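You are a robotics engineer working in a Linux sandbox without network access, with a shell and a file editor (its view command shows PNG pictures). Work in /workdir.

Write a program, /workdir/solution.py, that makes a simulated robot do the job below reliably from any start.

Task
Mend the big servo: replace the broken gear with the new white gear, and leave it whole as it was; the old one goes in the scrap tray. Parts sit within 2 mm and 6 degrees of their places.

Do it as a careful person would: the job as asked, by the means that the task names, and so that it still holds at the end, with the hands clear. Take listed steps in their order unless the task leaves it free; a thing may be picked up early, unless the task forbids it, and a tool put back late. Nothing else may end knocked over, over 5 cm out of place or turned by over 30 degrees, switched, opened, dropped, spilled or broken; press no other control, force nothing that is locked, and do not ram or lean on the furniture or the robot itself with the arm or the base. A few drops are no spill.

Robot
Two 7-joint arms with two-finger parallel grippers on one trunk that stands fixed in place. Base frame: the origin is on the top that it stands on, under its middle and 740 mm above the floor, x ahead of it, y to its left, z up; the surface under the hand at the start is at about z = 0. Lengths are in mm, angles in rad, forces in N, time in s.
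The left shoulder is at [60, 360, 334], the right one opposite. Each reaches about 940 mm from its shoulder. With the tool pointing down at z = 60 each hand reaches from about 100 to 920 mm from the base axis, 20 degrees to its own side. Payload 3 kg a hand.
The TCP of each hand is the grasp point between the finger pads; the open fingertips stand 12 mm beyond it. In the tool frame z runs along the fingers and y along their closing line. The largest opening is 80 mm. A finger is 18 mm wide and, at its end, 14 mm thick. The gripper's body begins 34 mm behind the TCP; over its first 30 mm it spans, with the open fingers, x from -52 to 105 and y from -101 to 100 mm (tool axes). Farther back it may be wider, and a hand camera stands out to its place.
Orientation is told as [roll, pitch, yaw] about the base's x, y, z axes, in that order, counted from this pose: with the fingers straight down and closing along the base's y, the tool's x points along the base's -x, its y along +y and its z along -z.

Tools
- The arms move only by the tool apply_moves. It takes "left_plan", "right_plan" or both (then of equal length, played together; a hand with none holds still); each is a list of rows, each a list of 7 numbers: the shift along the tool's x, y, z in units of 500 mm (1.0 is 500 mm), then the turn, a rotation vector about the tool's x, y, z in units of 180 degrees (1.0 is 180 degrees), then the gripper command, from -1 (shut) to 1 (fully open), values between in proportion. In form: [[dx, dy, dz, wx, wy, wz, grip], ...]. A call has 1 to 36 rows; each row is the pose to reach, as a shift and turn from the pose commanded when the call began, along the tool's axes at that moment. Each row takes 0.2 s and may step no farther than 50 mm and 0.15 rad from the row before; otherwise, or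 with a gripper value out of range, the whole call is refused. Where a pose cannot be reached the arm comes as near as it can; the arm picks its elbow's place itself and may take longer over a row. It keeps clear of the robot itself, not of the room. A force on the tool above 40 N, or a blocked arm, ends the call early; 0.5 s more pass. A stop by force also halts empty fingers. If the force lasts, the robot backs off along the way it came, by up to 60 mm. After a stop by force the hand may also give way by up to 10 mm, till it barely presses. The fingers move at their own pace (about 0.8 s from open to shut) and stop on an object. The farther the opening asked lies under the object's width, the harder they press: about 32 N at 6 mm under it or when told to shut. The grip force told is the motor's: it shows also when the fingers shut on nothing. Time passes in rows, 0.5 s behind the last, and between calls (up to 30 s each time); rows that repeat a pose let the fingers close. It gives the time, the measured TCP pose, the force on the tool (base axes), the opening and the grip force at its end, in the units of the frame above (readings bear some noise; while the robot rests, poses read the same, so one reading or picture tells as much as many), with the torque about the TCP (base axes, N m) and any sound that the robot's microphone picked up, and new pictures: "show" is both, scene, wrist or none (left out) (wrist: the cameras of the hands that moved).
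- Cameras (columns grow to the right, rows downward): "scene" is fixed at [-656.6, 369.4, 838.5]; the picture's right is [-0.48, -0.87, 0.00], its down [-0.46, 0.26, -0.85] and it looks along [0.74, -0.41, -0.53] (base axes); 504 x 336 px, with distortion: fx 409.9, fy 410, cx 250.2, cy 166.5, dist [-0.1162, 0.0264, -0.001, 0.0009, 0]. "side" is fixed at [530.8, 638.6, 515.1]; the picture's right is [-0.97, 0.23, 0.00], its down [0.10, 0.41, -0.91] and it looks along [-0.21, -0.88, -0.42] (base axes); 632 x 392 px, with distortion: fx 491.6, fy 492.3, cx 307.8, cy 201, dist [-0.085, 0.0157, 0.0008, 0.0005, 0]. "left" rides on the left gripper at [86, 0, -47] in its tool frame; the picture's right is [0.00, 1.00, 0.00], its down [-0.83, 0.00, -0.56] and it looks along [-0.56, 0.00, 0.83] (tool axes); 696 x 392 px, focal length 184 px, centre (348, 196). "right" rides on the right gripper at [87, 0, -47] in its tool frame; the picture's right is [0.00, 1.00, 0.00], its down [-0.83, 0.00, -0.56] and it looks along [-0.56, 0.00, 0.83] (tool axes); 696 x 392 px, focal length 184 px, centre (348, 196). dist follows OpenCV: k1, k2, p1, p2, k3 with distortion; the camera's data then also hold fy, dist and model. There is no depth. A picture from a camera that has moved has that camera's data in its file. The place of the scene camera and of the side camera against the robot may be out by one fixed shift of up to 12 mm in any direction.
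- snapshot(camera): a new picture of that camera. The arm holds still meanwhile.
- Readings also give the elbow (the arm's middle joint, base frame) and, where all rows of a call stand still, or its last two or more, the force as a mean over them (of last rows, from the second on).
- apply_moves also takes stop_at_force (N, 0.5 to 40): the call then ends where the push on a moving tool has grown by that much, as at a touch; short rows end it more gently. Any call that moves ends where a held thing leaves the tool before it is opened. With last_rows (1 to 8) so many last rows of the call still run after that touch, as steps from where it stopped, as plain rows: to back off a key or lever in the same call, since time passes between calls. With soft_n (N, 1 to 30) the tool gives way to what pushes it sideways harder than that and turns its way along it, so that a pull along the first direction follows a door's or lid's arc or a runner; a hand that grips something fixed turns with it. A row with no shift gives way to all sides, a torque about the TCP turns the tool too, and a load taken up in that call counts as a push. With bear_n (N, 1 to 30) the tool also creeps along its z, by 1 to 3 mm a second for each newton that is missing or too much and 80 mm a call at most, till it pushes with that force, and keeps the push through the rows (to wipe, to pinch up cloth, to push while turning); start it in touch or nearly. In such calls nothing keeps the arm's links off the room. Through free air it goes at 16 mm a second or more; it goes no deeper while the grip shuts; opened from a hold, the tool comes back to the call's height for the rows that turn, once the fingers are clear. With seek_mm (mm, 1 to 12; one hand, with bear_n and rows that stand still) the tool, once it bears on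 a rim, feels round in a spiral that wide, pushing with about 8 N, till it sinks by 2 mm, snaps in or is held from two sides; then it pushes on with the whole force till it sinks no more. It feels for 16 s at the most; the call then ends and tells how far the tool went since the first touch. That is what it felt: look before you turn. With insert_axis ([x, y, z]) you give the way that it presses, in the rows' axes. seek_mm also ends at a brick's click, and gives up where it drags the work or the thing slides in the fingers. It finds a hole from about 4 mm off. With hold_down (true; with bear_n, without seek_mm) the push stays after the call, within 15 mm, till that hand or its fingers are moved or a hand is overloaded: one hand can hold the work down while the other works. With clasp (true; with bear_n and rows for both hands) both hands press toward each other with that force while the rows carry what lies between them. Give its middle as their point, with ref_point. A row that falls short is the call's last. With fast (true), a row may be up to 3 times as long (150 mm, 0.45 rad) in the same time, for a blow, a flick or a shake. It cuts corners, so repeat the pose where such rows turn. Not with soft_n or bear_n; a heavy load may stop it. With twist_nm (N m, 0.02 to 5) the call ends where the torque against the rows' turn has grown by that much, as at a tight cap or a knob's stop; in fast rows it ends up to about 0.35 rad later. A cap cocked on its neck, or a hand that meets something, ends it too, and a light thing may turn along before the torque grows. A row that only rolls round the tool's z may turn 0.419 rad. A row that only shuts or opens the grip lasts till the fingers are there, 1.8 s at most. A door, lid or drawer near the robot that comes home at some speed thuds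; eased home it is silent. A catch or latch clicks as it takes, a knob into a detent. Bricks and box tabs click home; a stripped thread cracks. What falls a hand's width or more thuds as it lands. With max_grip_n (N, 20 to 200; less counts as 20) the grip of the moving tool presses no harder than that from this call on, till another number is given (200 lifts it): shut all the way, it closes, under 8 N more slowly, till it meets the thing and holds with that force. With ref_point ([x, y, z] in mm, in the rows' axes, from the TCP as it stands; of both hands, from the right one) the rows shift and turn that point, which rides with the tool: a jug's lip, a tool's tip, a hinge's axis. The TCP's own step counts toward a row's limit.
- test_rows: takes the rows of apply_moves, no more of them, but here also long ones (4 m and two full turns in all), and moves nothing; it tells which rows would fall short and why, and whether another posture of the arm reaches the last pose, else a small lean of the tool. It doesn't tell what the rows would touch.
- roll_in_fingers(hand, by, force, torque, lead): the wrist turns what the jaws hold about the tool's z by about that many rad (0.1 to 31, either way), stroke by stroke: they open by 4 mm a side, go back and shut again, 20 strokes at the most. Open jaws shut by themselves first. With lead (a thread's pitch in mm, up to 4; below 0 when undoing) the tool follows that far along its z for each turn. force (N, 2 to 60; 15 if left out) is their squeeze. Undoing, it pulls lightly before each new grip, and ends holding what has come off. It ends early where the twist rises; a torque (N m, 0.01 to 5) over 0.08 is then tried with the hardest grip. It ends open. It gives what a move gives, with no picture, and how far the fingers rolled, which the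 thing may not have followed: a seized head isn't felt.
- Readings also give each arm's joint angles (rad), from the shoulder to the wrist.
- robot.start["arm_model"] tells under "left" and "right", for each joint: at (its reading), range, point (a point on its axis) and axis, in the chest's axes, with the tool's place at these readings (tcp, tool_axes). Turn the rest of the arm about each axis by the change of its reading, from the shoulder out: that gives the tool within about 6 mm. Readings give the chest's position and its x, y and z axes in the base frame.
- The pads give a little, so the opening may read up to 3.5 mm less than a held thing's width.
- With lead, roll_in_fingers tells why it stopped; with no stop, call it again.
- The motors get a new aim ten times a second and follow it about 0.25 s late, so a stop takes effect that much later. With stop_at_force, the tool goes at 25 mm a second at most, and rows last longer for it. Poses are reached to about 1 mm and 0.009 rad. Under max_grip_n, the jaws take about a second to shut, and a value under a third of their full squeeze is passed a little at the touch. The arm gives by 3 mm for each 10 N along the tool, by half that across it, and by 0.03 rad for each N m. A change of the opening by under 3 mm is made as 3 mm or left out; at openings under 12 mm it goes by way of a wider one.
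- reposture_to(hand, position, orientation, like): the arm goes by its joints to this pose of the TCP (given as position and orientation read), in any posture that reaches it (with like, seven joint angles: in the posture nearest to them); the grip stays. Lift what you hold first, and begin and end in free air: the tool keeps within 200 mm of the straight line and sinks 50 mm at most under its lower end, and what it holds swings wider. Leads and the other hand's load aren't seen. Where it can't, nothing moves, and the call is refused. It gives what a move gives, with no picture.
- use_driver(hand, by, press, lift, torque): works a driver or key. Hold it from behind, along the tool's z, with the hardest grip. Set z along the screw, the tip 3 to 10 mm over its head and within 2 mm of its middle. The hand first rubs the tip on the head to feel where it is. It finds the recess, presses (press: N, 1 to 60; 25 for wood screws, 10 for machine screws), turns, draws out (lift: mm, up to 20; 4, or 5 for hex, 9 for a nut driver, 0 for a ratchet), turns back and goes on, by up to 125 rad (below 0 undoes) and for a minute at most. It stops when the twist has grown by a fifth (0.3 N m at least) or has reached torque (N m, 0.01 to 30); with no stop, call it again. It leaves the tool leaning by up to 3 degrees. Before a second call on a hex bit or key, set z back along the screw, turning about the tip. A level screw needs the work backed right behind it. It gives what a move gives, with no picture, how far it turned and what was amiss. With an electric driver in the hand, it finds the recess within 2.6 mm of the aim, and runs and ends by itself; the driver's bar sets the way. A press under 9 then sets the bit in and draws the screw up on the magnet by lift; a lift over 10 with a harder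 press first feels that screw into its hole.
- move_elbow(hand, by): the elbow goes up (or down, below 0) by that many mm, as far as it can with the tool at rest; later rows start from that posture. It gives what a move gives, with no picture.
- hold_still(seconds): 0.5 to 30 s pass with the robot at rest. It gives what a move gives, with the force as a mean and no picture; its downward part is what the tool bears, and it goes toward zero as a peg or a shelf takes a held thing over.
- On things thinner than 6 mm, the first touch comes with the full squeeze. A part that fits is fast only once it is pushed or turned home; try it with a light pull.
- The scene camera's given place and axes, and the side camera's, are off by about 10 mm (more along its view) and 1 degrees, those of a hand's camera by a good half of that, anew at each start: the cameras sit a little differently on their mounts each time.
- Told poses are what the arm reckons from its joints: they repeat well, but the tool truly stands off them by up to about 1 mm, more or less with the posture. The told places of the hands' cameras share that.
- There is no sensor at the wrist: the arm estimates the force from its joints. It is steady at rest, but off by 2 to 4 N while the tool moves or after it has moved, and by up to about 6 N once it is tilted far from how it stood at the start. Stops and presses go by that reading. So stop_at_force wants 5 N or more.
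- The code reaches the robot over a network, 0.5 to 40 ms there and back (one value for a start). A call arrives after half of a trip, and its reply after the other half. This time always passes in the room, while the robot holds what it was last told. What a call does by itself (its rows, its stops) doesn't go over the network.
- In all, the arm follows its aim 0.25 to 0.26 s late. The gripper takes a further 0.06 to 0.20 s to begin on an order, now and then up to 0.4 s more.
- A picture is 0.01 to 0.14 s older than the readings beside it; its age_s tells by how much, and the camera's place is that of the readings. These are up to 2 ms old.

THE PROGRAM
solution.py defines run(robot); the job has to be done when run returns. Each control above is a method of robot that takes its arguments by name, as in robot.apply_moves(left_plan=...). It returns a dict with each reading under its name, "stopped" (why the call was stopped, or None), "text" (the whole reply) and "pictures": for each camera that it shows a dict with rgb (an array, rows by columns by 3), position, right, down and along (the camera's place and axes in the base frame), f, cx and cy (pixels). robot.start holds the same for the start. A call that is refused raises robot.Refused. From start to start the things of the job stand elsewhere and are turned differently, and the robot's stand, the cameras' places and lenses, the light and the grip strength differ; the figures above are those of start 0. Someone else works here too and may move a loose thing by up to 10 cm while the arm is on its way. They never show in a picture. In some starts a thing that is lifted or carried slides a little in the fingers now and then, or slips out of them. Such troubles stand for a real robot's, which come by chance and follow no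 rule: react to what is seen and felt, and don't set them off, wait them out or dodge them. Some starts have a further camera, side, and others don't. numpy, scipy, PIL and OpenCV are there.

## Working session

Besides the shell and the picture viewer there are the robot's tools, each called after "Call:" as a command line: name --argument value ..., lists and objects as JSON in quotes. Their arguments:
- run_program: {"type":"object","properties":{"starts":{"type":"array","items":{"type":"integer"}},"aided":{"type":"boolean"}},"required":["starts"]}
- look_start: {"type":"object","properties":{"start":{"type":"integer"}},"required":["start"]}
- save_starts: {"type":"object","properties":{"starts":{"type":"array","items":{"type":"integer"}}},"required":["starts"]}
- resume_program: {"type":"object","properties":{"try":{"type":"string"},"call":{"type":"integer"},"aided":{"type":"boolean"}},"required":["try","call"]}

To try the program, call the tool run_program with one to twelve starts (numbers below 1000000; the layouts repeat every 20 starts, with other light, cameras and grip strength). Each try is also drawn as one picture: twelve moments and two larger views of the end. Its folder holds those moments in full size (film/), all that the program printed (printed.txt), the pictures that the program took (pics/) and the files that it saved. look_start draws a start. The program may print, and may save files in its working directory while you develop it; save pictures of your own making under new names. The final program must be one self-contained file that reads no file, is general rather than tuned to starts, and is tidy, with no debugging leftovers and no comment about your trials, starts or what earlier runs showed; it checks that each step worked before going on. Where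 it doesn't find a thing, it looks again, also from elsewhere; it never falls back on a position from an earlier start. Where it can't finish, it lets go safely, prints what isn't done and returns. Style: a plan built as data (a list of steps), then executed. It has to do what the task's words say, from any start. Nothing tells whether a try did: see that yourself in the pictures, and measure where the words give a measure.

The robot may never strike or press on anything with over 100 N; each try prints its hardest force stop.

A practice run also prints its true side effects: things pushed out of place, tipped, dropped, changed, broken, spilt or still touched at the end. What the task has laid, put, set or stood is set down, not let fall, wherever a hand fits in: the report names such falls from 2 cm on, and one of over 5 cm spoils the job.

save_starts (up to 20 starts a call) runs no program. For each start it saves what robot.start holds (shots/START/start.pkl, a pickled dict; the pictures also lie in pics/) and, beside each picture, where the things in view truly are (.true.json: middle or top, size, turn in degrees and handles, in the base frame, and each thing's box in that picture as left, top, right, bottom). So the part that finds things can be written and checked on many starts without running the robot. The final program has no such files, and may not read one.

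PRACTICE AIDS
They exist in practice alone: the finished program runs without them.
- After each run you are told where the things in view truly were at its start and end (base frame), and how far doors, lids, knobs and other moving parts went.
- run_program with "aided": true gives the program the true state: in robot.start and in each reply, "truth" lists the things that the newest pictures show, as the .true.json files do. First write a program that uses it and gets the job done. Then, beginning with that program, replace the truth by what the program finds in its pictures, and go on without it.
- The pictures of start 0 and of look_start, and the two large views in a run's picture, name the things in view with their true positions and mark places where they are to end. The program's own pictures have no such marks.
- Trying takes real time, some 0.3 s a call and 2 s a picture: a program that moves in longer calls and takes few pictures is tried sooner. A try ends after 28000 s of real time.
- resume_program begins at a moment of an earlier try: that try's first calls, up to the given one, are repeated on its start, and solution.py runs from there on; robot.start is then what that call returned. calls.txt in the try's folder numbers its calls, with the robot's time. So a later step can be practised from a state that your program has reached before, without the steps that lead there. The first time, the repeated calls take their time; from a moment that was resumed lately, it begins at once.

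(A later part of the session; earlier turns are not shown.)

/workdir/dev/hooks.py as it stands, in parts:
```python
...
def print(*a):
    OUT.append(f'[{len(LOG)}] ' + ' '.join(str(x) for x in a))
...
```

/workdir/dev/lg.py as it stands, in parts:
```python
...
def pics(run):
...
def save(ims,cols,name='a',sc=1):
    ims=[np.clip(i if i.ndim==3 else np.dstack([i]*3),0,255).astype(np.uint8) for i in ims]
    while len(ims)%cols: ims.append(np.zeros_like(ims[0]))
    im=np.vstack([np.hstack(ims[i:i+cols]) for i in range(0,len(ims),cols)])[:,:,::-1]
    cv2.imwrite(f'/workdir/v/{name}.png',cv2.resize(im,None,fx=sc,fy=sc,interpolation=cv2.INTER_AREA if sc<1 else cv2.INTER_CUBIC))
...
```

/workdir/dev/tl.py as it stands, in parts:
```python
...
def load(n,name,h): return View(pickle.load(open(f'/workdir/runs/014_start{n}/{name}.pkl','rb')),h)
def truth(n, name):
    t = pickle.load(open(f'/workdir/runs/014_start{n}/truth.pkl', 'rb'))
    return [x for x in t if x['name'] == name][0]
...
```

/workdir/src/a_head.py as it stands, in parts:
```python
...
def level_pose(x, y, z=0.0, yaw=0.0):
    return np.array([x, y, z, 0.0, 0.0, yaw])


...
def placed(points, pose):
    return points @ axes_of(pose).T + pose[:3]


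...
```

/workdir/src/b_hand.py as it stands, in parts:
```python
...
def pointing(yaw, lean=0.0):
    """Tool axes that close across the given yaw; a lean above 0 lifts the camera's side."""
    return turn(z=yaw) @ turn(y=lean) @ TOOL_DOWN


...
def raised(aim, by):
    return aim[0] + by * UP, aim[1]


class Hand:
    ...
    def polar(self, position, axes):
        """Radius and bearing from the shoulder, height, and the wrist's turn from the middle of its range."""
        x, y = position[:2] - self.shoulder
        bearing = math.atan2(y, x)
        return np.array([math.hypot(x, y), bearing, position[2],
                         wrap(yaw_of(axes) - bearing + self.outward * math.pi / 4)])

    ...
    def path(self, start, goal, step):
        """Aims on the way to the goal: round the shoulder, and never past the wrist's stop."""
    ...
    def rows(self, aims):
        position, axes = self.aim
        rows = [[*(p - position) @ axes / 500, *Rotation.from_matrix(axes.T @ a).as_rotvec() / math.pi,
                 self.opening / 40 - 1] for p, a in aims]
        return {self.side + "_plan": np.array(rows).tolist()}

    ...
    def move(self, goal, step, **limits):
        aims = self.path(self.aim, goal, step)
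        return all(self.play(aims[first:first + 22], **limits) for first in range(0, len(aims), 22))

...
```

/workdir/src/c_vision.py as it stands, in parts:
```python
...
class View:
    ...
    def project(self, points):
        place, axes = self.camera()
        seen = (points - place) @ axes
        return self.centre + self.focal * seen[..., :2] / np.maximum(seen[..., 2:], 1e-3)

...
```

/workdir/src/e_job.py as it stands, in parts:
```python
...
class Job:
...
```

```bash
cd /workdir; cat dev/hooks.py dev/lg.py dev/ev.sh dev/build.sh dev/ed.py; ls dev; ls runs/019_start7 runs/019_start7/* | head -40
```

```text
# ======== practice hooks ========
import pickle, sys, time, traceback, builtins
NAMES = {'disc': 'servo disc', 'cover': 'gear cover'}
LOG = []
STD = ('time:', 'left_', 'right_', 'chest', 'head pan', 'left joints allow', 'right joints allow', 'stops so far', 'hardest press')
OUT = []; KEY = []
def print(*a):
    OUT.append(f'[{len(LOG)}] ' + ' '.join(str(x) for x in a))
def key(*a):
    print(*a); KEY.append(OUT[-1])
class Rec:
    def __init__(s, robot):
        s._r = robot; s.start = robot.start; s.Refused = robot.Refused; s.truth = {}; s.job = None; s.note(robot.start); s.rel = None; s.seen = {}; s.lastheld = {}
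    def note(s, r):
        for t in r.get('truth') or []:
            if 'centre' in t: s.truth[t['name']] = t
    def __getattr__(s, name):
        def call(**kw):
            r = getattr(s._r, name)(**kw)
            if name == 'test_rows': return r
            old = dict(s.truth); s.note(r); j = s.job; r0 = r
            side = kw.get('hand') or kw.get('camera') or ('left' if 'left_plan' in kw else 'right'); hand = j.hands[side]
            if name == 'snapshot': r = {**hand.reply, 'stopped': None, **r}
            e = {k: v for k, v in r.items() if k not in ('pictures', 'text')}
            f = sys._getframe(1); st = []
            while f and f.f_code.co_name != 'insist':
                if f.f_code.co_name[0] != '<': st.append(f.f_code.co_name)
                f = f.f_back
            load = j.hold.part.name if j.hold else None
            e.update(call=name, stack=st[::-1], load=load, side=side, mount=hand.mount.copy(), aim=hand.aim,
                     poses={k: None if p.pose is None else p.pose.copy() for k, p in j.parts.items()},
                     homes={k: p.home for k, p in j.parts.items()}, hold=j.hold and (j.hold.offset, j.hold.axes))
            e['pictures'] = {k: {**p, 'rgb': cv2.imencode('.png', p['rgb'])[1]} for k, p in (r.get('pictures') or {}).items()}
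            LOG.append(e)
            for l in r['text'].split('\n'):
                if l and not l.startswith(STD) and name not in ('snapshot', 'move_elbow') and not l.startswith('stopped in'): print('   >>', l[:150])
            if name == 'move_elbow': print('   elbow', r[side + '_elbow'])
            if r.get('stopped'): print('   STOP', r['stopped'].split(';')[0][-70:], r[side + '_position'], '/'.join(st[::-1]))
            held = NAMES.get(load, load)
            now = {t['name'] for t in r.get('truth') or []}
            for k, t in s.truth.items():
                if k in old and k != held and s.seen.get(k, 0) > s.lastheld.get(k, -1) and not (k == 'ball bearing' and held == 'output gear'):
                    d = np.array(t['centre']) - old[k]['centre']
                    if np.abs(d).max() > 2 or abs(t['tilt'] - old[k]['tilt']) > 3: print('   MOVED', k, old[k]['centre'], '->', t['centre'], 'tilt', t['tilt'], 'tcp', r[side + '_position'], '/'.join(st[::-1]))
            for k in now: s.seen[k] = len(LOG)
            if held: s.lastheld[held] = len(LOG)
            if held == 'output gear': s.lastheld['ball bearing'] = len(LOG)
            if held in now:
                R = Rotation.from_euler('xyz', r[side + '_orientation']).as_matrix() @ TOOL_DOWN
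                rel = np.r_[(np.array(s.truth[held]['centre']) - r[side + '_position']) @ R, s.truth[held]['tilt'] / 3]
                if s.rel is None: s.rel = rel
                if np.abs(rel - s.rel).max() > 1.6:
                    print('   SLID', held, s.rel.round(1), '->', rel.round(1), 'tilt', s.truth[held]['tilt'], 'tcp', r[side + '_position'], 'w', r[side + '_gripper_width'], '/'.join(st[::-1])); s.rel = rel
            elif held is None: s.rel = None
            return r0
        return call
_run, _init = run, Job.__init__
def init(self, robot):
    robot.job = self; self.rec = robot; _init(self, robot)
Job.__init__ = init
def fmt(p): return None if p is None else '(%.1f %.1f %.1f | %.0f %.0f %.1f)' % (*p[:3], *np.degrees(p[3:]))
def wrapm(owner, name, after):
    f = getattr(owner, name) if owner else globals()[name]
    def g(*a, **k):
        r = f(*a, **k); after(r, *a); return r
    g.__code__ = g.__code__.replace(co_name='<w>')
    if owner: setattr(owner, name, g)
    else: globals()[name] = g
def tr(job, part):
    t = job.rec.truth.get(NAMES.get(part.name, part.name))
    if not t: return ''
    c = np.array(t['centre'][:2]) + (17 * np.array([math.cos(math.radians(t['yaw'])), math.sin(math.radians(t['yaw']))]) if part.boxy else 0)
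    return 'true (%.0f %.0f %.0f | %d %.0f)' % (*c, t['foot_top_z'][0], t['tilt'], t['yaw'])
wrapm(Job, 'inspect', lambda r, j, p, g: print('  inspect', p.name, r, fmt(p.pose) if r else 'guess ' + fmt(g), tr(j, p)))
wrapm(Job, 'learn_mount', lambda r, j, v: print('  mount', j.hand.mount.round(3), fmt(j.servo), fmt(j.parts['disc'].home)))
wrapm(Job, 'take', lambda r, j, p, *a: print('  took', p.name, j.hand.side, 'w', j.hand.width, j.hold.offset.round(1)))
wrapm(Job, 'let_go', lambda r, j, p: print('  let go', fmt(p)))
wrapm(Job, 'find_tray', lambda r, j, v: print('  tray', r, len(v), fmt(j.tray)))
wrapm(Job, 'sits', lambda r, j, p: print('  sits', p.name, r, tr(j, p)))
wrapm(Hand, 'lower', lambda r, h, z: r and print('  lower left %.1f' % r, h.position, h.force))
wrapm(View, 'find_mark', lambda r, v, m, w, n, reach: reach == 6 and print('  mark', (r[0] - n).round(1), round(r[1], 2)))
_insist = insist
def insist(job, step, arguments):
    print(step.__name__, *arguments); return _insist(job, step, arguments)
def run(robot):
    rec = Rec(robot); t0 = time.process_time()
    try: _run(rec)
    except Exception: print(traceback.format_exc()[-900:])
    pickle.dump(LOG, open('log.pkl', 'wb'))
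    open('out.txt', 'w').write('\n'.join(OUT) + '\n')
    builtins.print('calls', len(LOG), 'cpu %.0f' % (time.process_time() - t0), 'setbacks', sum('setback:' in l for l in OUT), '|', OUT[-1][-300:])
import pickle,time,glob,sys
for f in sorted(glob.glob('/workdir/src/[a-d]_*.py')): exec(open(f).read())
NAMES = {'disc': 'servo disc', 'cover': 'gear cover'}
class H: pass
def pics(run):
    L=pickle.load(open(f'/workdir/runs/{run}/log.pkl','rb'))
    for i,e in enumerate(L):
        for k,p in e['pictures'].items():
            h=H(); h.mount=e['mount'] if i>40 else L[45]['mount']
            v=View({**p,'rgb':cv2.imdecode(p['rgb'],-1)},h)
            v.e=e; v.i=i+1; v.run=run; v.stack='/'.join(e['stack']); s=e['side']
            v.tcp=np.array(e[s+'_position']); v.R=Rotation.from_euler('xyz', e[s+'_orientation']).as_matrix() @ TOOL_DOWN
            v.truth={t['name']:t for t in e.get('truth') or [] if 'centre' in t}
            yield v
def top(v,xy,z,half=24,res=0.3):
    g=np.arange(-half,half,res); G=np.stack(np.meshgrid(g+xy[0],g+xy[1],[z],indexing='ij'),-1)[:,:,0]
    px=v.project(G).astype(np.float32)
    return cv2.remap(v.rgb,px[...,0],px[...,1],cv2.INTER_CUBIC)
def gam(im,g=0.7): return 255*(np.clip(im,0,255)/255)**g
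def lab(im,t):
    im=np.ascontiguousarray(np.clip(im if im.ndim==3 else np.dstack([im]*3),0,255).astype(np.uint8)); cv2.putText(im,t,(2,11),0,0.4,(255,255,0),1); return im
def save(ims,cols,name='a',sc=1):
    ims=[np.clip(i if i.ndim==3 else np.dstack([i]*3),0,255).astype(np.uint8) for i in ims]
    while len(ims)%cols: ims.append(np.zeros_like(ims[0]))
    im=np.vstack([np.hstack(ims[i:i+cols]) for i in range(0,len(ims),cols)])[:,:,::-1]
    cv2.imwrite(f'/workdir/v/{name}.png',cv2.resize(im,None,fx=sc,fy=sc,interpolation=cv2.INTER_AREA if sc<1 else cv2.INTER_CUBIC))
def target(v):
    P=v.e['poses']; c=v.camera()[0][:2] if 'look_down' in v.stack else v.tcp[:2]
    return min((k for k in P if P[k] is not None and P[k][2]<30),key=lambda k:np.linalg.norm(P[k][:2]-c))
RUNS=['016_start0']+[f'017_start{n}' for n in (1,2,4,5,6)]
def plot(D,names,w=1300,h=230,lim=330):
    im=np.full((h,w,3),255,np.uint8); D=np.array(D,float); cols=[(255,0,0),(0,0,0),(0,160,0),(0,0,255),(255,0,255),(0,190,190),(200,140,0)]
    for g in range(-300,301,100): cv2.line(im,(0,int(h/2-g*h/2/lim)),(w,int(h/2-g*h/2/lim)),(200,200,200) if g else (120,120,120),1)
    for k in range(D.shape[1]):
        cv2.polylines(im,[np.c_[np.linspace(0,w,len(D)),h/2-D[:,k]*h/2/lim].astype(np.int32)],False,cols[k],1,cv2.LINE_AA); cv2.putText(im,names[k],(5+90*k,12),0,0.45,cols[k],1)
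    return im
#!/bin/bash
# notable events of a run
cd /workdir/runs; for d in $(ls -d ${1}_start* | sort -V); do echo "== $d"; grep -hE "SLID|MOVED|STOP|thud|setback|Stopped|Error|False|lower left|leant|>> [^h]" $d/out.txt | sed -E 's/ +/ /g; s/\.0([],])/\1/g' | cut -c1-${2:-170}; done
#!/bin/bash
cd /workdir; cat src/[a-z]_*.py "$@" > solution.py; python3 -m py_compile solution.py && wc -l solution.py
def ed(f,*pairs):
    p=f'/workdir/src/{f}.py' if '/' not in f else f; s=open(p).read()
    for a,b in zip(pairs[::2],pairs[1::2]):
        assert s.count(a)==1,(f,s.count(a),a[:70]); s=s.replace(a,b)
    open(p,'w').write(s)
def cut(f,a,b,new):
    p=f'/workdir/src/{f}.py'; s=open(p).read(); i=s.index(a); j=s.index(b,i) if b else len(s)
    open(p,'w').write(s[:i]+new+s[j:])
build.sh
e1.py
e2.py
e3.py
e4.py
e5.py
e6.py
e7.py
e8.py
e9.py
ed.py
ev.sh
hooks.py
lg.py
lib.py
mont.py
pm.py
s1.py
t1.py
t10.py
t2.py
t3.py
t4.py
t5.py
t6.py
t7.py
t8.py
t9.py
tl.py
truthloc.py
v1.py
runs/019_start7/calls.txt
runs/019_start7/film.png
runs/019_start7/log.pkl
runs/019_start7/out.txt
runs/019_start7/printed.txt
runs/019_start7/solution.py

runs/019_start7:
calls.txt
film
film.png
log.pkl
out.txt
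pics
printed.txt
solution.py

runs/019_start7/film:
00_0s.png
01_24s.png
02_60s.png
03_83s.png
04_107s.png
05_151s.png
06_191s.png
07_268s.png
08_333s.png
09_412s.png
10_566s.png
11_622s.png

runs/019_start7/pics:
000_left.json
000_left.png
000_right.json
000_right.png
000_scene.json
000_scene.png
000_side.json
000_side.png
```

View /workdir/start0/pics/000_scene.png

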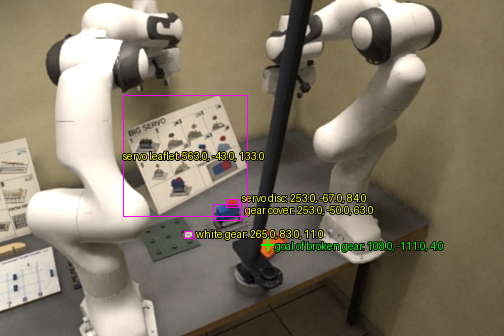

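View /workdir/start0/pics/000_side.png

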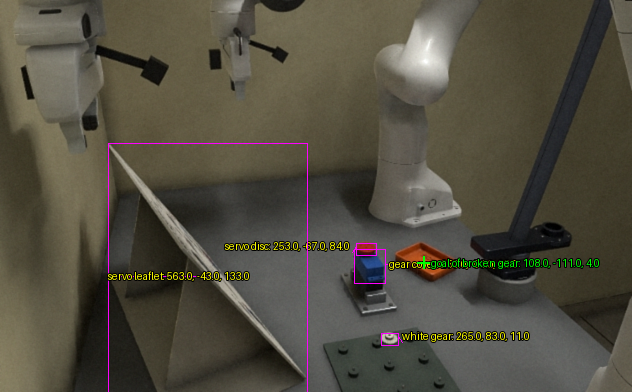

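```bash
cd /workdir; grep -hE "STOP|setback|elbow|MOVED servo leaflet" runs/019_start7/out.txt | cut -c1-220 | head -40; echo; grep -hE "STOP|setback|Stopped" runs/019_start18/out.txt | cut -c1-220 | head -30; python3 -c "
import pickle
s=pickle.load(open('shots/0/start.pkl','rb'))
import pprint; pprint.pprint(s['arm_model'],width=200,compact=True)
"
```

```text
[55]    elbow [186.0, -346.0, 635.1]
[65]    elbow [200.2, -396.9, 627.0]
[85]    elbow [161.0, -335.9, 643.9]
[86]    MOVED servo leaflet [527.0, -9.0, 133.0] -> [534.0, -13.0, 133.0] tilt 0 tcp [519.4, -340.2, 119.7] take_off/set_down/go/travel/play
[87]    elbow [189.1, -408.9, 630.1]
[88]    STOP row 3 (right hand): the arm was blocked (forearm on something outside) [520.6, -339.6, 78.9] take_off/set_down/go/travel/play
[88] setback: the right hand was stopped on its way
[90]    elbow [191.0, -409.0, 629.0]
[91]    STOP stopped in row 4 (right hand): the arm was blocked [519.7, -339.7, 76.5] recover/set_down/go/travel/play
[91] setback: the right hand was stopped on its way
[93]    elbow [192.0, -399.1, 629.9]
[104]    elbow [238.8, -389.9, 605.0]
[128]    elbow [246.9, -393.0, 600.1]
[138]    elbow [238.9, -392.8, 604.8]
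[376]    elbow [186.9, -316.0, 631.0]
[382]    elbow [248.9, -409.9, 596.1]
[383]    STOP ow 11 (right hand): the arm was blocked (forearm on something outside) [555.3, -372.2, 63.0] put_on/fetch/take/go/travel/play
[383] setback: the right hand was stopped on its way
[385]    elbow [219.9, -407.9, 613.9]
[391]    elbow [249.0, -397.9, 598.2]
[409]    elbow [246.1, -387.9, 600.9]

[11]    STOP e tool passed its limit at 44 N (the readings are from after the stop) [288.4, 15.5, 265.7] survey/go/travel/play
[11] setback: the right hand was stopped on its way
[293]    STOP row 9 (right hand): the arm was blocked (forearm on something outside) [335.6, -434.3, 97.4] put_on/fetch/locate/look_down/go/travel/play
[293] setback: the right hand was stopped on its way
[294]    STOP row 2 (right hand): the arm was blocked (forearm on something outside) [333.5, -433.8, 96.9] recover/rise/move/play
[296]    STOP row 3 (right hand): the arm was blocked (forearm on something outside) [333.8, -432.8, 96.5] put_on/fetch/locate/look_down/go/travel/play
[296] setback: the right hand was stopped on its way
[297]    STOP stopped in row 2 (right hand): the arm was blocked [332.6, -431.8, 96.9] recover/rise/move/play
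[299]    STOP stopped in row 3 (right hand): the arm was blocked [333.1, -428.9, 96.6] put_on/fetch/locate/look_down/go/travel/play
[299] setback: the right hand was stopped on its way
[300]    STOP row 2 (right hand): the arm was blocked (forearm on something outside) [331.8, -428.0, 97.4] recover/rise/move/play
[302]    STOP row 3 (right hand): the arm was blocked (forearm on something outside) [331.5, -427.6, 96.9] put_on/fetch/locate/look_down/go/travel/play
[302] setback: the right hand was stopped on its way
[303]    STOP row 2 (right hand): the arm was blocked (forearm on something outside) [330.5, -426.9, 97.1] recover/rise/move/play
[305]    STOP row 3 (right hand): the arm was blocked (forearm on something outside) [330.0, -426.8, 96.8] put_on/fetch/locate/look_down/go/travel/play
[305] setback: the right hand was stopped on its way
[306]    STOP row 2 (right hand): the arm was blocked (forearm on something outside) [328.7, -426.5, 96.2] recover/rise/move/play
[308]    STOP row 3 (right hand): the arm was blocked (forearm on something outside) [327.9, -426.5, 96.1] put_on/fetch/locate/look_down/go/travel/play
[308] setback: the right hand was stopped on its way
[308] Stopped: too many setbacks. Not done: put the brass gear back; put the output gear back; put the cover back; put the disc back; clear the hands
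[309]    STOP row 2 (right hand): the arm was blocked (forearm on something outside) [327.0, -426.1, 96.1] _run_module_as_main/_run_code/run/run/recover/rise/move/play
[311]    STOP row 2 (right hand): the arm was blocked (forearm on something outside) [325.1, -425.2, 96.1] _run_module_as_main/_run_code/run/run/rest/go/travel/play
{'left': {'at': [0.52273, 0.43005, -0.02251, 1.39958, 0.0089, 1.31249, 0.50143],
          'axis': [[0.0, 0.0, -1.0], [0.4993, 0.8665, 0.0], [-0.3613, 0.2082, -0.9089], [0.4815, 0.8764, 0.0094], [-0.8484, 0.4634, 0.2558], [0.4795, 0.8776, 0.0007], [0.0001, -0.0008, 1.0]],
          'point': [[60.0, 360.0, 0.0], [60.0, 360.0, 0.0], [174.2, 294.2, 287.3], [240.0, 258.4, 252.9], [584.0, 69.6, 234.4], [584.0, 69.6, 234.4], [661.2, 27.5, 127.3]],
          'range': [[-2.86234, 2.86234], [-1.72788, 1.72788], [-2.86234, 2.86234], [0.10472, 3.03687], [-2.86234, 2.86234], [-0.57596, 3.12414], [-3.64774, 2.07694]],
          'slides': [False, False, False, False, False, False, False],
          'tcp': [661.2, 27.6, 27.3],
          'tool_axes': [[-1.0, -0.0014, 0.0001], [-0.0014, 1.0, 0.0008], [-0.0001, 0.0008, -1.0]]},
 'right': {'at': [-0.07505, -0.52517, 0.01449, 2.63667, 0.00489, 1.03132, -0.06667],
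           'axis': [[0.0, 0.0, 1.0], [0.075, 0.9972, 0.0], [-0.4999, 0.0376, 0.8653], [0.0625, 0.998, -0.0072], [0.8554, -0.0573, -0.5148], [0.065, 0.9979, -0.0031], [-0.0014, -0.003, -1.0]],
           'point': [[60.0, -360.0, 0.0], [60.0, -360.0, 0.0], [-98.0, -348.1, 273.5], [-26.7, -352.3, 314.8], [344.2, -376.4, 187.9], [344.2, -376.4, 187.9], [431.9, -382.5, 80.8]],
           'range': [[-2.86234, 2.86234], [-1.72788, 1.72788], [-2.86234, 2.86234], [0.10472, 3.03687], [-2.86234, 2.86234], [-0.57596, 3.12414], [-3.64774, 2.07694]],
           'slides': [False, False, False, False, False, False, False],
           'tcp': [431.7, -382.8, -19.2],
           'tool_axes': [[-1.0, -0.0015, 0.0014], [-0.0015, 1.0, -0.003], [-0.0014, -0.003, -1.0]]}}
```

View /workdir/runs/019_start7/film.png

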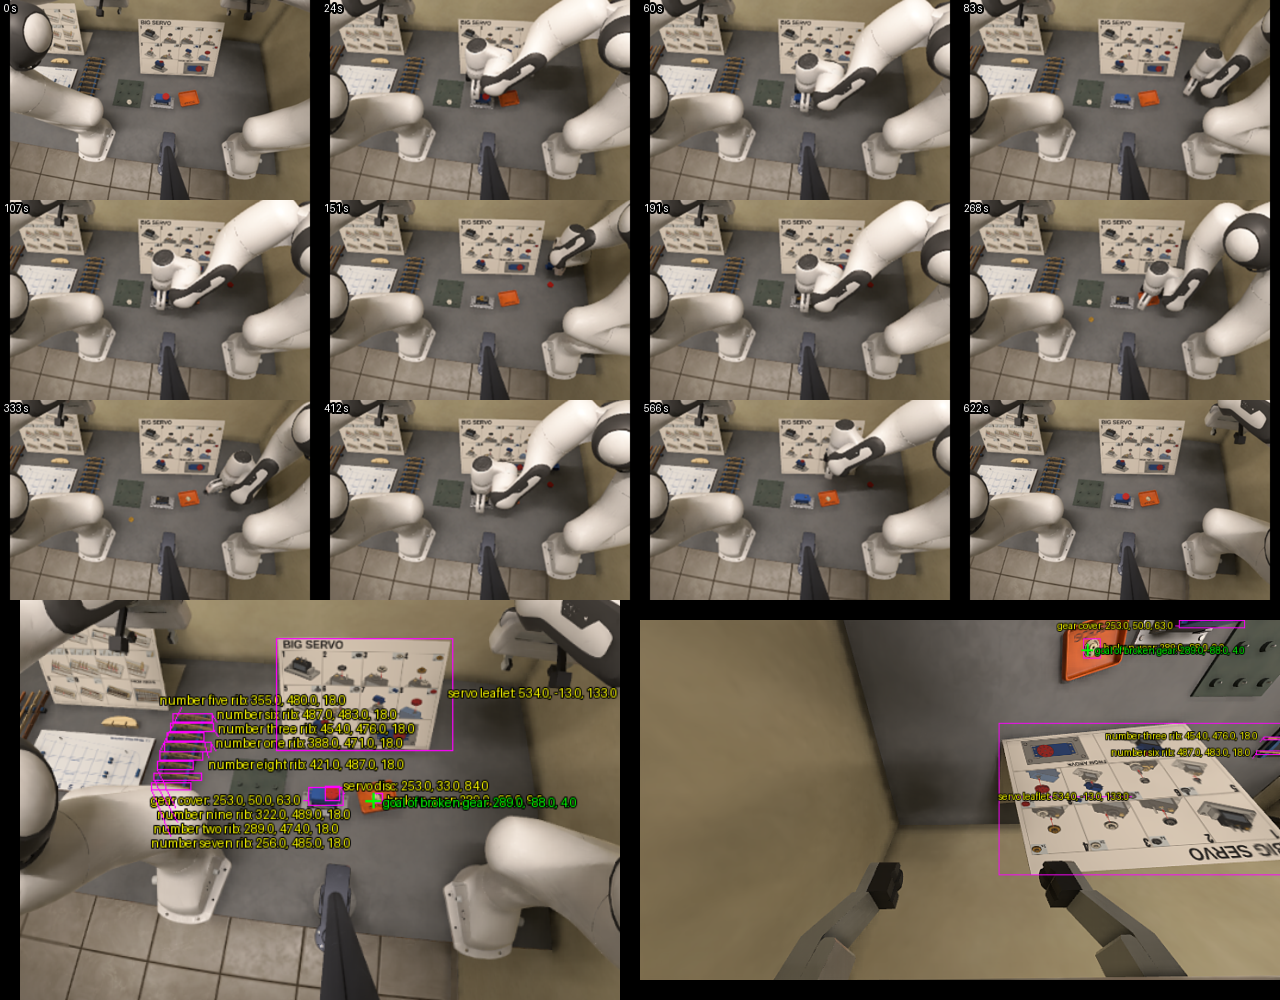

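```bash
cd /workdir; for d in $(ls -d runs/019_start* runs/018_start* runs/017_start*| sort -V); do echo "== $d"; grep -hE "MOVED" $d/out.txt | sed -E 's/ +/ /g; s/\.0([],])/\1/g; s/\/(go|travel|play|move|rise)//g' | cut -c1-150 | head -8; done
```

```text
== runs/017_start1
== runs/017_start2
== runs/017_start3
== runs/017_start4
[274] MOVED gear cover [120, 160, 15] -> [42, 210, 15] yaw -33.0 -33.0 tilt 0 tcp [119.9, 159.8, 29.4] put_on/pick_up/close_on
== runs/017_start5
[339] MOVED output gear [253, -17, 74] -> [253, -18, 75] yaw -82.0 -82.0 tilt 8 tcp [254.2, 1.3, 89.4] put_on/lower
[339] MOVED ball bearing [253, -17, 70] -> [253, -18, 71] yaw -82.0 -82.0 tilt 8 tcp [254.2, 1.3, 89.4] put_on/lower
[341] MOVED output gear [253, -19, 75] -> [253, -17, 74] yaw -82.0 -82.0 tilt 0 tcp [254.3, 1.6, 114.2] put_on
[341] MOVED ball bearing [253, -18, 71] -> [253, -17, 70] yaw -82.0 -82.0 tilt 0 tcp [254.3, 1.6, 114.2] put_on
[378] MOVED output gear [253, -17, 74] -> [252, -17, 75] yaw -82.0 -83.0 tilt 9 tcp [254.9, 0.3, 89.4] put_on/lower
[378] MOVED ball bearing [253, -17, 70] -> [252, -17, 71] yaw -82.0 -83.0 tilt 9 tcp [254.9, 0.3, 89.4] put_on/lower
[380] MOVED output gear [251, -17, 75] -> [253, -17, 74] yaw -83.0 -82.0 tilt 0 tcp [254.7, 0.4, 114.8] put_on
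[380] MOVED ball bearing [252, -17, 71] -> [253, -17, 70] yaw -83.0 -82.0 tilt 0 tcp [254.7, 0.4, 114.8] put_on
== runs/017_start6
== runs/018_start0
[147] MOVED number five rib [355, 380, 18] -> [355, 380, 21] tilt 5 tcp [341, 320.1, 30] take_off/set_down
[148] MOVED number five rib [355, 380, 21] -> [355, 381, 18] tilt 0 tcp [340.1, 319.3, 66.3] recover
[163] MOVED output gear [253, -67, 74] -> [281, 279, 12] tilt 0 tcp [293.8, 271.3, 58.7] take_off/fetch/locate/inspect/look_down/look
== runs/018_start6
[177] MOVED output gear [253, 33, 74] -> [140, 200, 12] tilt 0 tcp [211.5, -50.3, 61.4] scrap/locate/inspect/look_down/look
== runs/019_start2
[89] MOVED servo disc [321, -161, 5] -> [352, -75, 5] tilt 0 tcp [283.7, -72.6, 74.8] take_off/fetch/take
== runs/019_start3
[182] MOVED servo leaflet [535, 104, 133] -> [544, 111, 133] tilt 0 tcp [478.3, 238.2, 224.1] scrap/locate/use/rest
[325] MOVED gear cover [401, -261, 15] -> [413, -200, 15] tilt 0 tcp [400.5, -260, 39.3] put_on/fetch/take
== runs/019_start7
[86] MOVED servo leaflet [527, -9, 133] -> [534, -13, 133] tilt 0 tcp [519.4, -340.2, 119.7] take_off/set_down
== runs/019_start8
== runs/019_start9
[5] MOVED servo leaflet [460, -32, 133] -> [427, 18, 133] tilt 0 tcp [400.3, -168.4, 250] survey
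[6] MOVED servo leaflet [427, 18, 133] -> [406, 36, 133] tilt 0 tcp [370.2, -150, 250] survey
[8] MOVED servo leaflet [406, 36, 133] -> [366, 62, 150] tilt 13 tcp [315.4, -48.1, 257.1] survey
[9] MOVED servo leaflet [366, 62, 150] -> [354, 74, 156] tilt 19 tcp [302.6, -30.2, 264.3] survey
[11] MOVED servo leaflet [353, 74, 156] -> [404, 49, 133] tilt 0 tcp [302.2, -30.8, 379.9] survey
[14] MOVED servo leaflet [404, 49, 133] -> [432, 30, 133] tilt 0 tcp [361.7, -131.2, 249.9] survey
[15] MOVED servo leaflet [432, 30, 133] -> [438, 24, 133] tilt 0 tcp [368.9, -150.6, 250] survey
[152] MOVED servo leaflet [438, 24, 133] -> [454, 3, 133] tilt 0 tcp [499, -146.6, 290.4] scrap/fetch/use/rest
== runs/019_start10
== runs/019_start12
== runs/019_start13
[86] MOVED servo leaflet [534, 105, 133] -> [537, 102, 133] tilt 0 tcp [446.7, -134.1, 233.2] take_off/set_down
[96] MOVED servo leaflet [537, 102, 133] -> [538, 105, 133] tilt 0 tcp [400.9, -81.3, 170.1] take_off/fetch/take
[349] MOVED servo leaflet [538, 105, 133] -> [541, 100, 133] tilt 0 tcp [520.1, -264.8, 99.5] put_on/fetch/locate/inspect/look_down
== runs/019_start15
[59] MOVED servo leaflet [517, -39, 133] -> [521, -44, 133] tilt 0 tcp [394.6, -281.9, 149.1] take_off/set_down
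[215] MOVED servo leaflet [522, -43, 133] -> [528, -40, 133] tilt 0 tcp [484, 227.2, 127.2] scrap/locate/use/rest
[224] MOVED broken gear [242, -186, 9] -> [230, -213, 9] tilt 0 tcp [291.4, -146.9, 124.1] scrap/look_down
== runs/019_start16
[4] MOVED servo leaflet [477, 5, 133] -> [445, 41, 133] tilt 0 tcp [402.3, -160.6, 250.3] survey
[4] MOVED scrap tray [275, -108, 10] -> [255, -98, 10] tilt 0 tcp [402.3, -160.6, 250.3] survey
[5] MOVED servo leaflet [445, 41, 133] -> [427, 50, 134] tilt 1 tcp [369.4, -150, 250] survey
[5] MOVED scrap tray [255, -98, 10] -> [225, -78, 10] tilt 0 tcp [369.4, -150, 250] survey
[7] MOVED servo leaflet [427, 50, 134] -> [387, 73, 154] tilt 17 tcp [316.6, -48.8, 262.3] survey
[7] MOVED scrap tray [225, -78, 10] -> [204, -62, 10] tilt 0 tcp [316.6, -48.8, 262.3] survey
[8] MOVED servo leaflet [387, 73, 154] -> [386, 76, 155] tilt 18 tcp [313.5, -45.7, 263.6] survey
[10] MOVED servo leaflet [384, 75, 156] -> [433, 51, 133] tilt 0 tcp [314.3, -46.5, 379.6] survey
== runs/019_start17
[182] MOVED servo leaflet [471, -92, 133] -> [475, -91, 133] tilt 0 tcp [386.6, -86.8, 152.6] scrap/locate/use/rest
[183] MOVED servo leaflet [475, -91, 133] -> [478, -90, 133] tilt 0 tcp [487.4, 141.1, 223.6] scrap/locate/use/rest
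[245] MOVED brass gear [240, -122, 5] -> [188, -118, 5] tilt 0 tcp [239.6, -121.1, 52.2] put_on/fetch/take
== runs/019_start18
[5] MOVED servo leaflet [488, -1, 133] -> [455, 39, 133] tilt 0 tcp [394.3, -155.3, 250] survey
[6] MOVED servo leaflet [455, 39, 133] -> [441, 49, 133] tilt 0 tcp [369.9, -150.5, 250.1] survey
[8] MOVED servo leaflet [441, 49, 133] -> [393, 83, 144] tilt 8 tcp [314.1, -47.7, 249.9] survey
[9] MOVED servo leaflet [393, 83, 144] -> [380, 92, 151] tilt 14 tcp [301.6, -31.3, 258.1] survey
[11] MOVED servo leaflet [380, 92, 151] -> [387, 136, 158] tilt 21 tcp [288.4, 15.5, 265.7] survey
[14] MOVED servo leaflet [386, 136, 158] -> [441, 99, 133] tilt 0 tcp [289.5, 14.1, 380] survey
[17] MOVED servo leaflet [441, 99, 133] -> [479, 72, 156] tilt 19 tcp [361.9, -124.1, 249.1] survey
[18] MOVED servo leaflet [479, 72, 156] -> [467, 71, 133] tilt 0 tcp [368.3, -151.2, 247.8] survey
```

```bash
cd /workdir; cat > dev/q1.py <<'E'
exec(open('dev/lg.py').read())
L=pickle.load(open('runs/019_start9/log.pkl','rb'))
for i,e in enumerate(L[:12]):
    s=e['side']; t=[t for t in e.get('truth') or [] if t['name']=='servo leaflet']
    print(i+1,e['call'],s,e[s+'_position'],e[s+'_orientation'],e[s+'_contact_force'],[ (x['centre'],x['yaw'],x['tilt']) for x in t])
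print(t)
E
python3 dev/q1.py; ls runs/019_start9/film; python3 - <<'E'
import json
for t in json.load(open('/workdir/shots/9/pics/000_scene.true.json'))['things'] if 0 else []: print(t)
print(open('/workdir/shots/9/pics/000_scene.true.json').read()[:1500].replace('\n','').replace('  ',''))
E
```

```text
1 apply_moves right [538.5, -332.8, 380.5] [0.0, 0.0, 0.0] [0.6, 1.5, 0.3] [([460.0, -32.0, 133.0], -96.0, 0)]
2 apply_moves left [624.8, 108.0, 380.0] [0.0, -0.002, 0.002] [-1.1, 0.6, 1.5] [([460.0, -32.0, 133.0], -96.0, 0)]
3 apply_moves left [530.1, 336.8, 380.2] [-0.002, -0.004, 0.002] [-1.1, -0.8, 1.3] [([460.0, -32.0, 133.0], -96.0, 0)]
4 apply_moves left [429.7, 429.6, 379.9] [0.0, -0.002, 0.002] [-3.0, 0.0, 3.0] [([460.0, -32.0, 133.0], -96.0, 0)]
5 apply_moves right [400.3, -168.4, 250.0] [0.0, -0.002, 1.332] [0.2, -0.3, 0.9] [([427.0, 18.0, 133.0], -102.0, 0)]
6 apply_moves right [370.2, -150.0, 250.0] [0.0, -0.002, 1.572] [-0.4, 0.0, 1.0] [([406.0, 36.0, 133.0], -106.0, 0)]
7 snapshot right [370.2, -150.0, 250.0] [0.0, -0.002, 1.572] [-0.4, 0.0, 1.0] [([406.0, 36.0, 133.0], -106.0, 0)]
8 apply_moves right [315.4, -48.1, 257.1] [-0.005, -0.01, 0.242] [2.0, -9.1, 18.6] [([366.0, 62.0, 150.0], -115.0, 13)]
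9 apply_moves right [302.6, -30.2, 264.3] [-0.006, -0.016, 0.026] [0.9, -0.1, 4.0] [([354.0, 74.0, 156.0], -115.0, 19)]
10 apply_moves right [302.3, -30.8, 304.1] [-0.003, -0.016, 0.021] [-0.5, 0.8, 0.8] [([353.0, 74.0, 156.0], -115.0, 20)]
11 apply_moves right [302.2, -30.8, 379.9] [-0.003, -0.016, 0.021] [-0.6, -0.9, 0.9] [([404.0, 49.0, 133.0], -116.0, 0)]
12 apply_moves left [429.7, 429.6, 379.8] [0.0, -0.002, 0.002] [-2.7, 0.6, 1.8] [([404.0, 49.0, 133.0], -116.0, 0)]
[{'name': 'servo leaflet', 'centre': [404.0, 49.0, 133.0], 'size': [420.0, 193.0, 265.0], 'yaw': -116.0, 'tilt': 0, 'foot_top_z': [0.0, 265.0]}]
00_0s.png
01_23s.png
02_45s.png
03_81s.png
04_108s.png
05_136s.png
06_171s.png
07_215s.png
08_267s.png
09_367s.png
10_453s.png
11_545s.png
{"time_s": 0.0, "things": [{"name": "white gear", "centre": [255.0, 143.0, 15.0], "size": [26.0, 26.0, 10.0], "yaw": -65.0, "tilt": 22, "foot_top_z": [5.0, 25.0], "box": [156, 282, 167, 294]}, {"name": "gear cover", "centre": [203.0, 0.0, 63.0], "size": [84.0, 32.0, 29.0], "yaw": -90.0, "tilt": 0, "foot_top_z": [48.0, 77.0], "box": [198, 226, 228, 257]}, {"name": "servo disc", "centre": [203.0, -17.0, 84.0], "size": [34.0, 34.0, 10.0], "yaw": -90.0, "tilt": 0, "foot_top_z": [79.0, 89.0], "box": [209, 221, 224, 235]}, {"name": "scrap tray", "top": [148.0, -212.0, 4.0], "size": [88.0, 68.0], "yaw": -78.0}, {"name": "servo leaflet", "centre": [460.0, -32.0, 133.0], "size": [420.0, 193.0, 265.0], "yaw": -96.0, "tilt": 0, "foot_top_z": [0.0, 265.0], "box": [64, 73, 218, 277]}]}
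```

View /workdir/runs/019_start9/film.png

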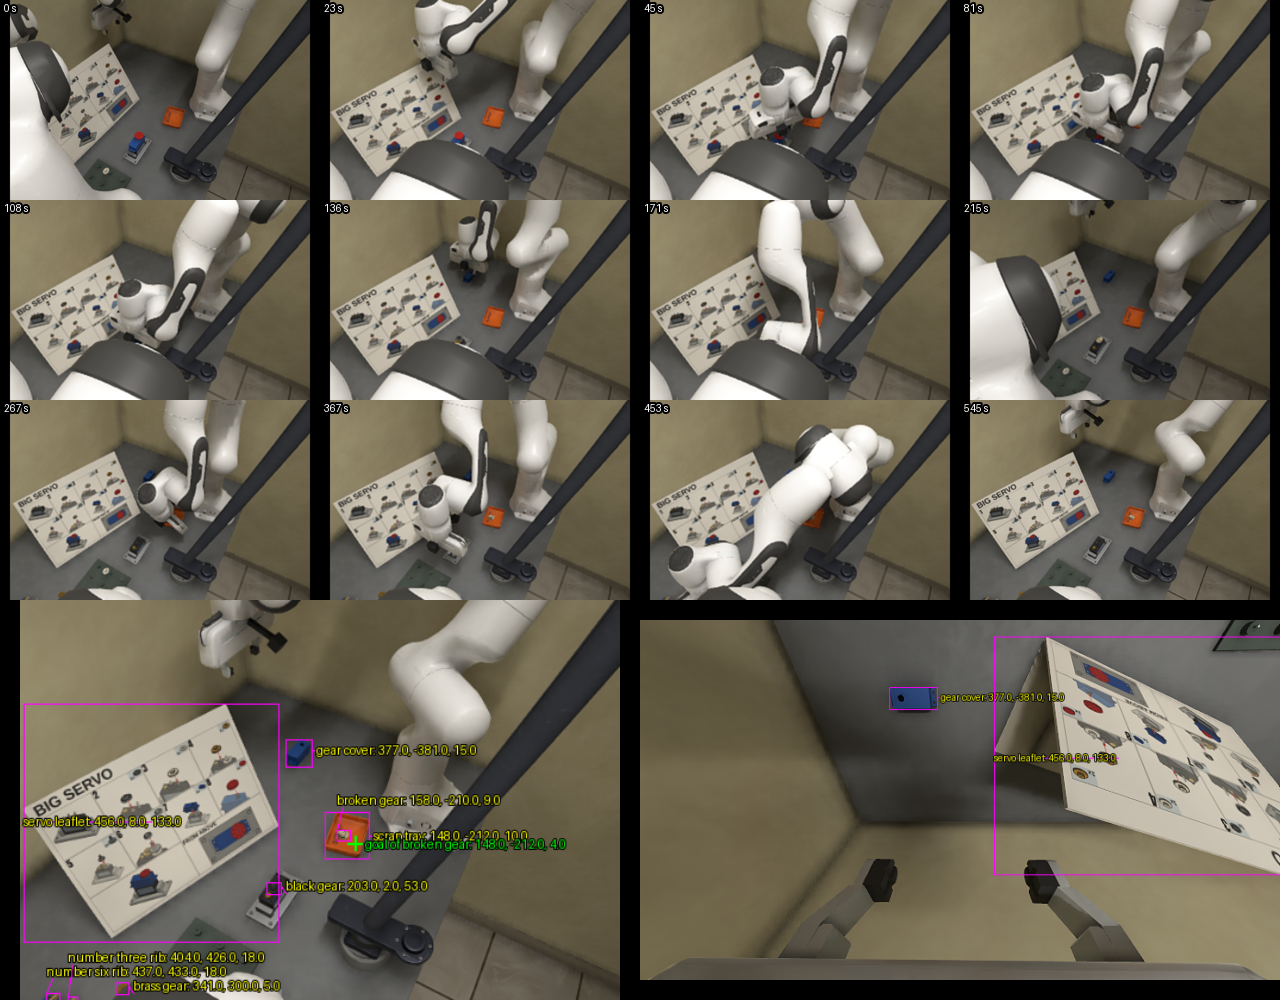

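```bash
cd /workdir; cat > dev/q2.py <<'E'
exec(open('dev/lg.py').read())
ims=[]
for run,idx in (('019_start12',0),('019_start8',0)):
    V=list(pics(run))
    for v in (V[0],V[3]):
        t=[t for e in [v.e] for t in v.truth.values() if t['name']=='servo leaflet']
        t=t[0]; yaw=math.radians(t['yaw']+90); foot=np.array(t['centre'])*[1,1,0]-96.5*np.array([math.cos(yaw),math.sin(yaw),0]); P=level_pose(*foot[:2],0,yaw)
        im=np.ascontiguousarray(np.clip(v.rgb,0,255).astype(np.uint8))
        for d,c in ((193,(255,0,0)),(134,(0,255,0))):
            for y in (-210,210):
                pts=v.project(placed(np.array([[s*d,y,s*265] for s in np.linspace(0,1,20)]),P))
                for p in pts:
                    if abs(p).max()<2000: cv2.circle(im,tuple(int(a) for a in p),1,c,-1)
            for p in v.project(placed(np.array([[d,y,265] for y in np.linspace(-210,210,40)]),P)):
                if abs(p).max()<2000: cv2.circle(im,tuple(int(a) for a in p),1,c,-1)
        ims.append(im)
save(ims,2,'a',0.9)
E
python3 dev/q2.py; head -c 700 runs/019_start7/calls.txt
```

```text
1 1.0 s apply_moves
2 2.1 s apply_moves
3 4.4 s apply_moves
4 7.5 s apply_moves
5 8.6 s apply_moves
6 8.6 s snapshot
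7 11.7 s apply_moves
8 12.8 s apply_moves
9 12.8 s snapshot
10 14.9 s apply_moves
11 15.0 s snapshot
12 17.9 s apply_moves
13 19.1 s apply_moves
14 19.1 s snapshot
15 20.9 s test_rows
16 22.8 s apply_moves
17 22.8 s snapshot
18 22.9 s test_rows
19 24.4 s apply_moves
20 24.4 s snapshot
21 24.5 s test_rows
22 27.0 s apply_moves
23 27.0 s snapshot
24 27.1 s test_rows
25 28.8 s apply_moves
26 28.9 s snapshot
27 28.9 s test_rows
28 31.4 s apply_moves
29 31.5 s snapshot
30 31.5 s test_rows
31 33.1 s apply_moves
32 33.1 s snapshot
33 33.2 s test_rows
34 36.1 s apply_moves
35 36.1 s s
```

View /workdir/v/a.png

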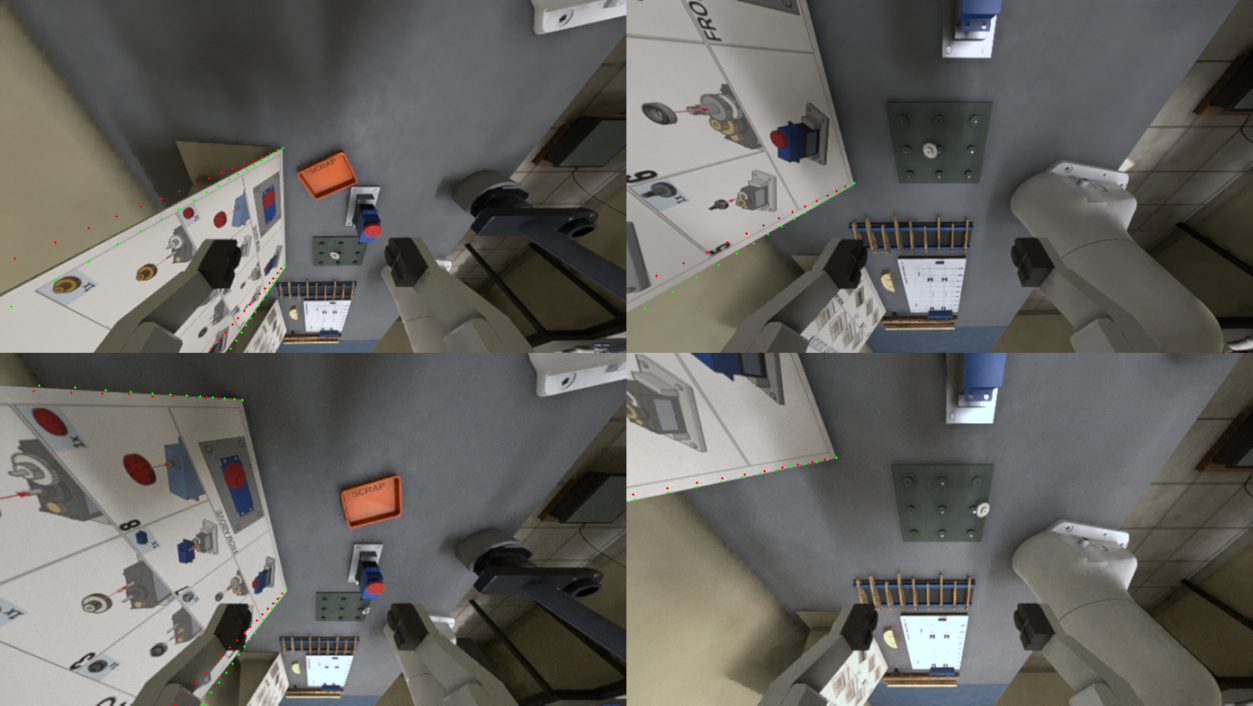

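```bash
cd /workdir
cat > dev/e10.py <<'E'

import pickle
def run(robot):
    job = Job(robot)
    R, L = job.hands['right'], job.hands['left']
    for h in (R, L): h.move(raised(h.aim, 400 - h.aim[0][Z]), 30.0)
    res = {}
    rest = {'left': (400, 560, 400), 'right': (520, -320, 400)}
    for h in (R, L): h.move((np.array(rest[h.side], float), pointing(0)), 25)
    for h in (R, L):
        h.move((np.array([300, 0, 330.]), pointing(-h.outward * 0.8)), 25)
        for lean in (0, 0.45, -0.45):
            for yaw in np.radians(np.arange(0, 360, 30)):
                for y in range(-300, 331, 30):
                    if y * h.outward < -270: continue
                    A = pointing(yaw, lean)
                    x0 = 420 if abs(y) > 150 else 340
                    g = (np.array([x0, y, 17.]), A)
                    if abs(h.polar(*g)[3]) > 2.7: continue
                    way = h.path(h.aim, g, 25)
                    way = way[3::4][-6:]
                    xs = np.linspace(x0, x0 - 336, 29)
                    try: t = robot.test_rows(**h.rows(way + [(np.array([x, y, 17.]), A) for x in xs]))['text']
                    except robot.Refused as e: t = 'REF ' + str(e)
                    res[h.side, lean, round(math.degrees(yaw)), y] = (len(way), xs, t)
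        h.move((np.array(rest[h.side], float), pointing(0)), 25)
    pickle.dump(res, open('res.pkl', 'wb'))
    for k in [('right', 0, 90, -150), ('right', 0, 90, 240), ('right', 0, 90, 0)]: print(res[k][0], res[k][2][:700])
E
dev/build.sh dev/e10.py
```

```text
1143 solution.py
```

Call:
run_program --starts '[0]'

```text
start 0: the program ran to its end; ended at 47 s after 1277 calls; force stops 0; side effects: none; picture: runs/020_start0/film.png
truly, at the start (base frame, mm): white gear middle [265.0, 83.0, 11.0], turned -77.0 degrees; gear cover middle [253.0, -50.0, 63.0], turned -90.0 degrees; servo disc middle [253.0, -67.0, 84.0], turned -90.0 degrees; scrap tray top [108.0, -111.0, 4.0], turned 113.0 degrees; servo leaflet middle [563.0, -43.0, 133.0], turned -73.0 degrees
truly, at the end (base frame, mm): white gear middle [265.0, 83.0, 11.0], turned -77.0 degrees; gear cover middle [253.0, -50.0, 63.0], turned -90.0 degrees; servo disc middle [253.0, -67.0, 84.0], turned -90.0 degrees; scrap tray top [108.0, -111.0, 4.0], turned 113.0 degrees; wing leaflet middle [612.0, 680.0, 133.0], turned -90.0 degrees; wing tip block middle [458.0, 612.0, 8.0], turned 0.0 degrees; servo leaflet middle [563.0, -43.0, 133.0], turned -73.0 degrees; number three rib middle [454.0, 376.0, 18.0], turned 180.0 degrees; number six rib middle [487.0, 383.0, 18.0], turned -180.0 degrees
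3 every row is in reach
4 right hand would fall short: row 27, 28, 29, 30, 31, 32, 33 (row 27: the arm would meet the robot's body; short by 11.0 mm and 0.0 rad; no clear posture reaches the last pose from here)
3 right hand would fall short: row 22, 23, 24, 25, 26, 27, 28, 29, 30, 31, 32 (row 22: the arm would meet the robot's body; short by 12.0 mm and 0.0 rad; no clear posture reaches the last pose from here)
```

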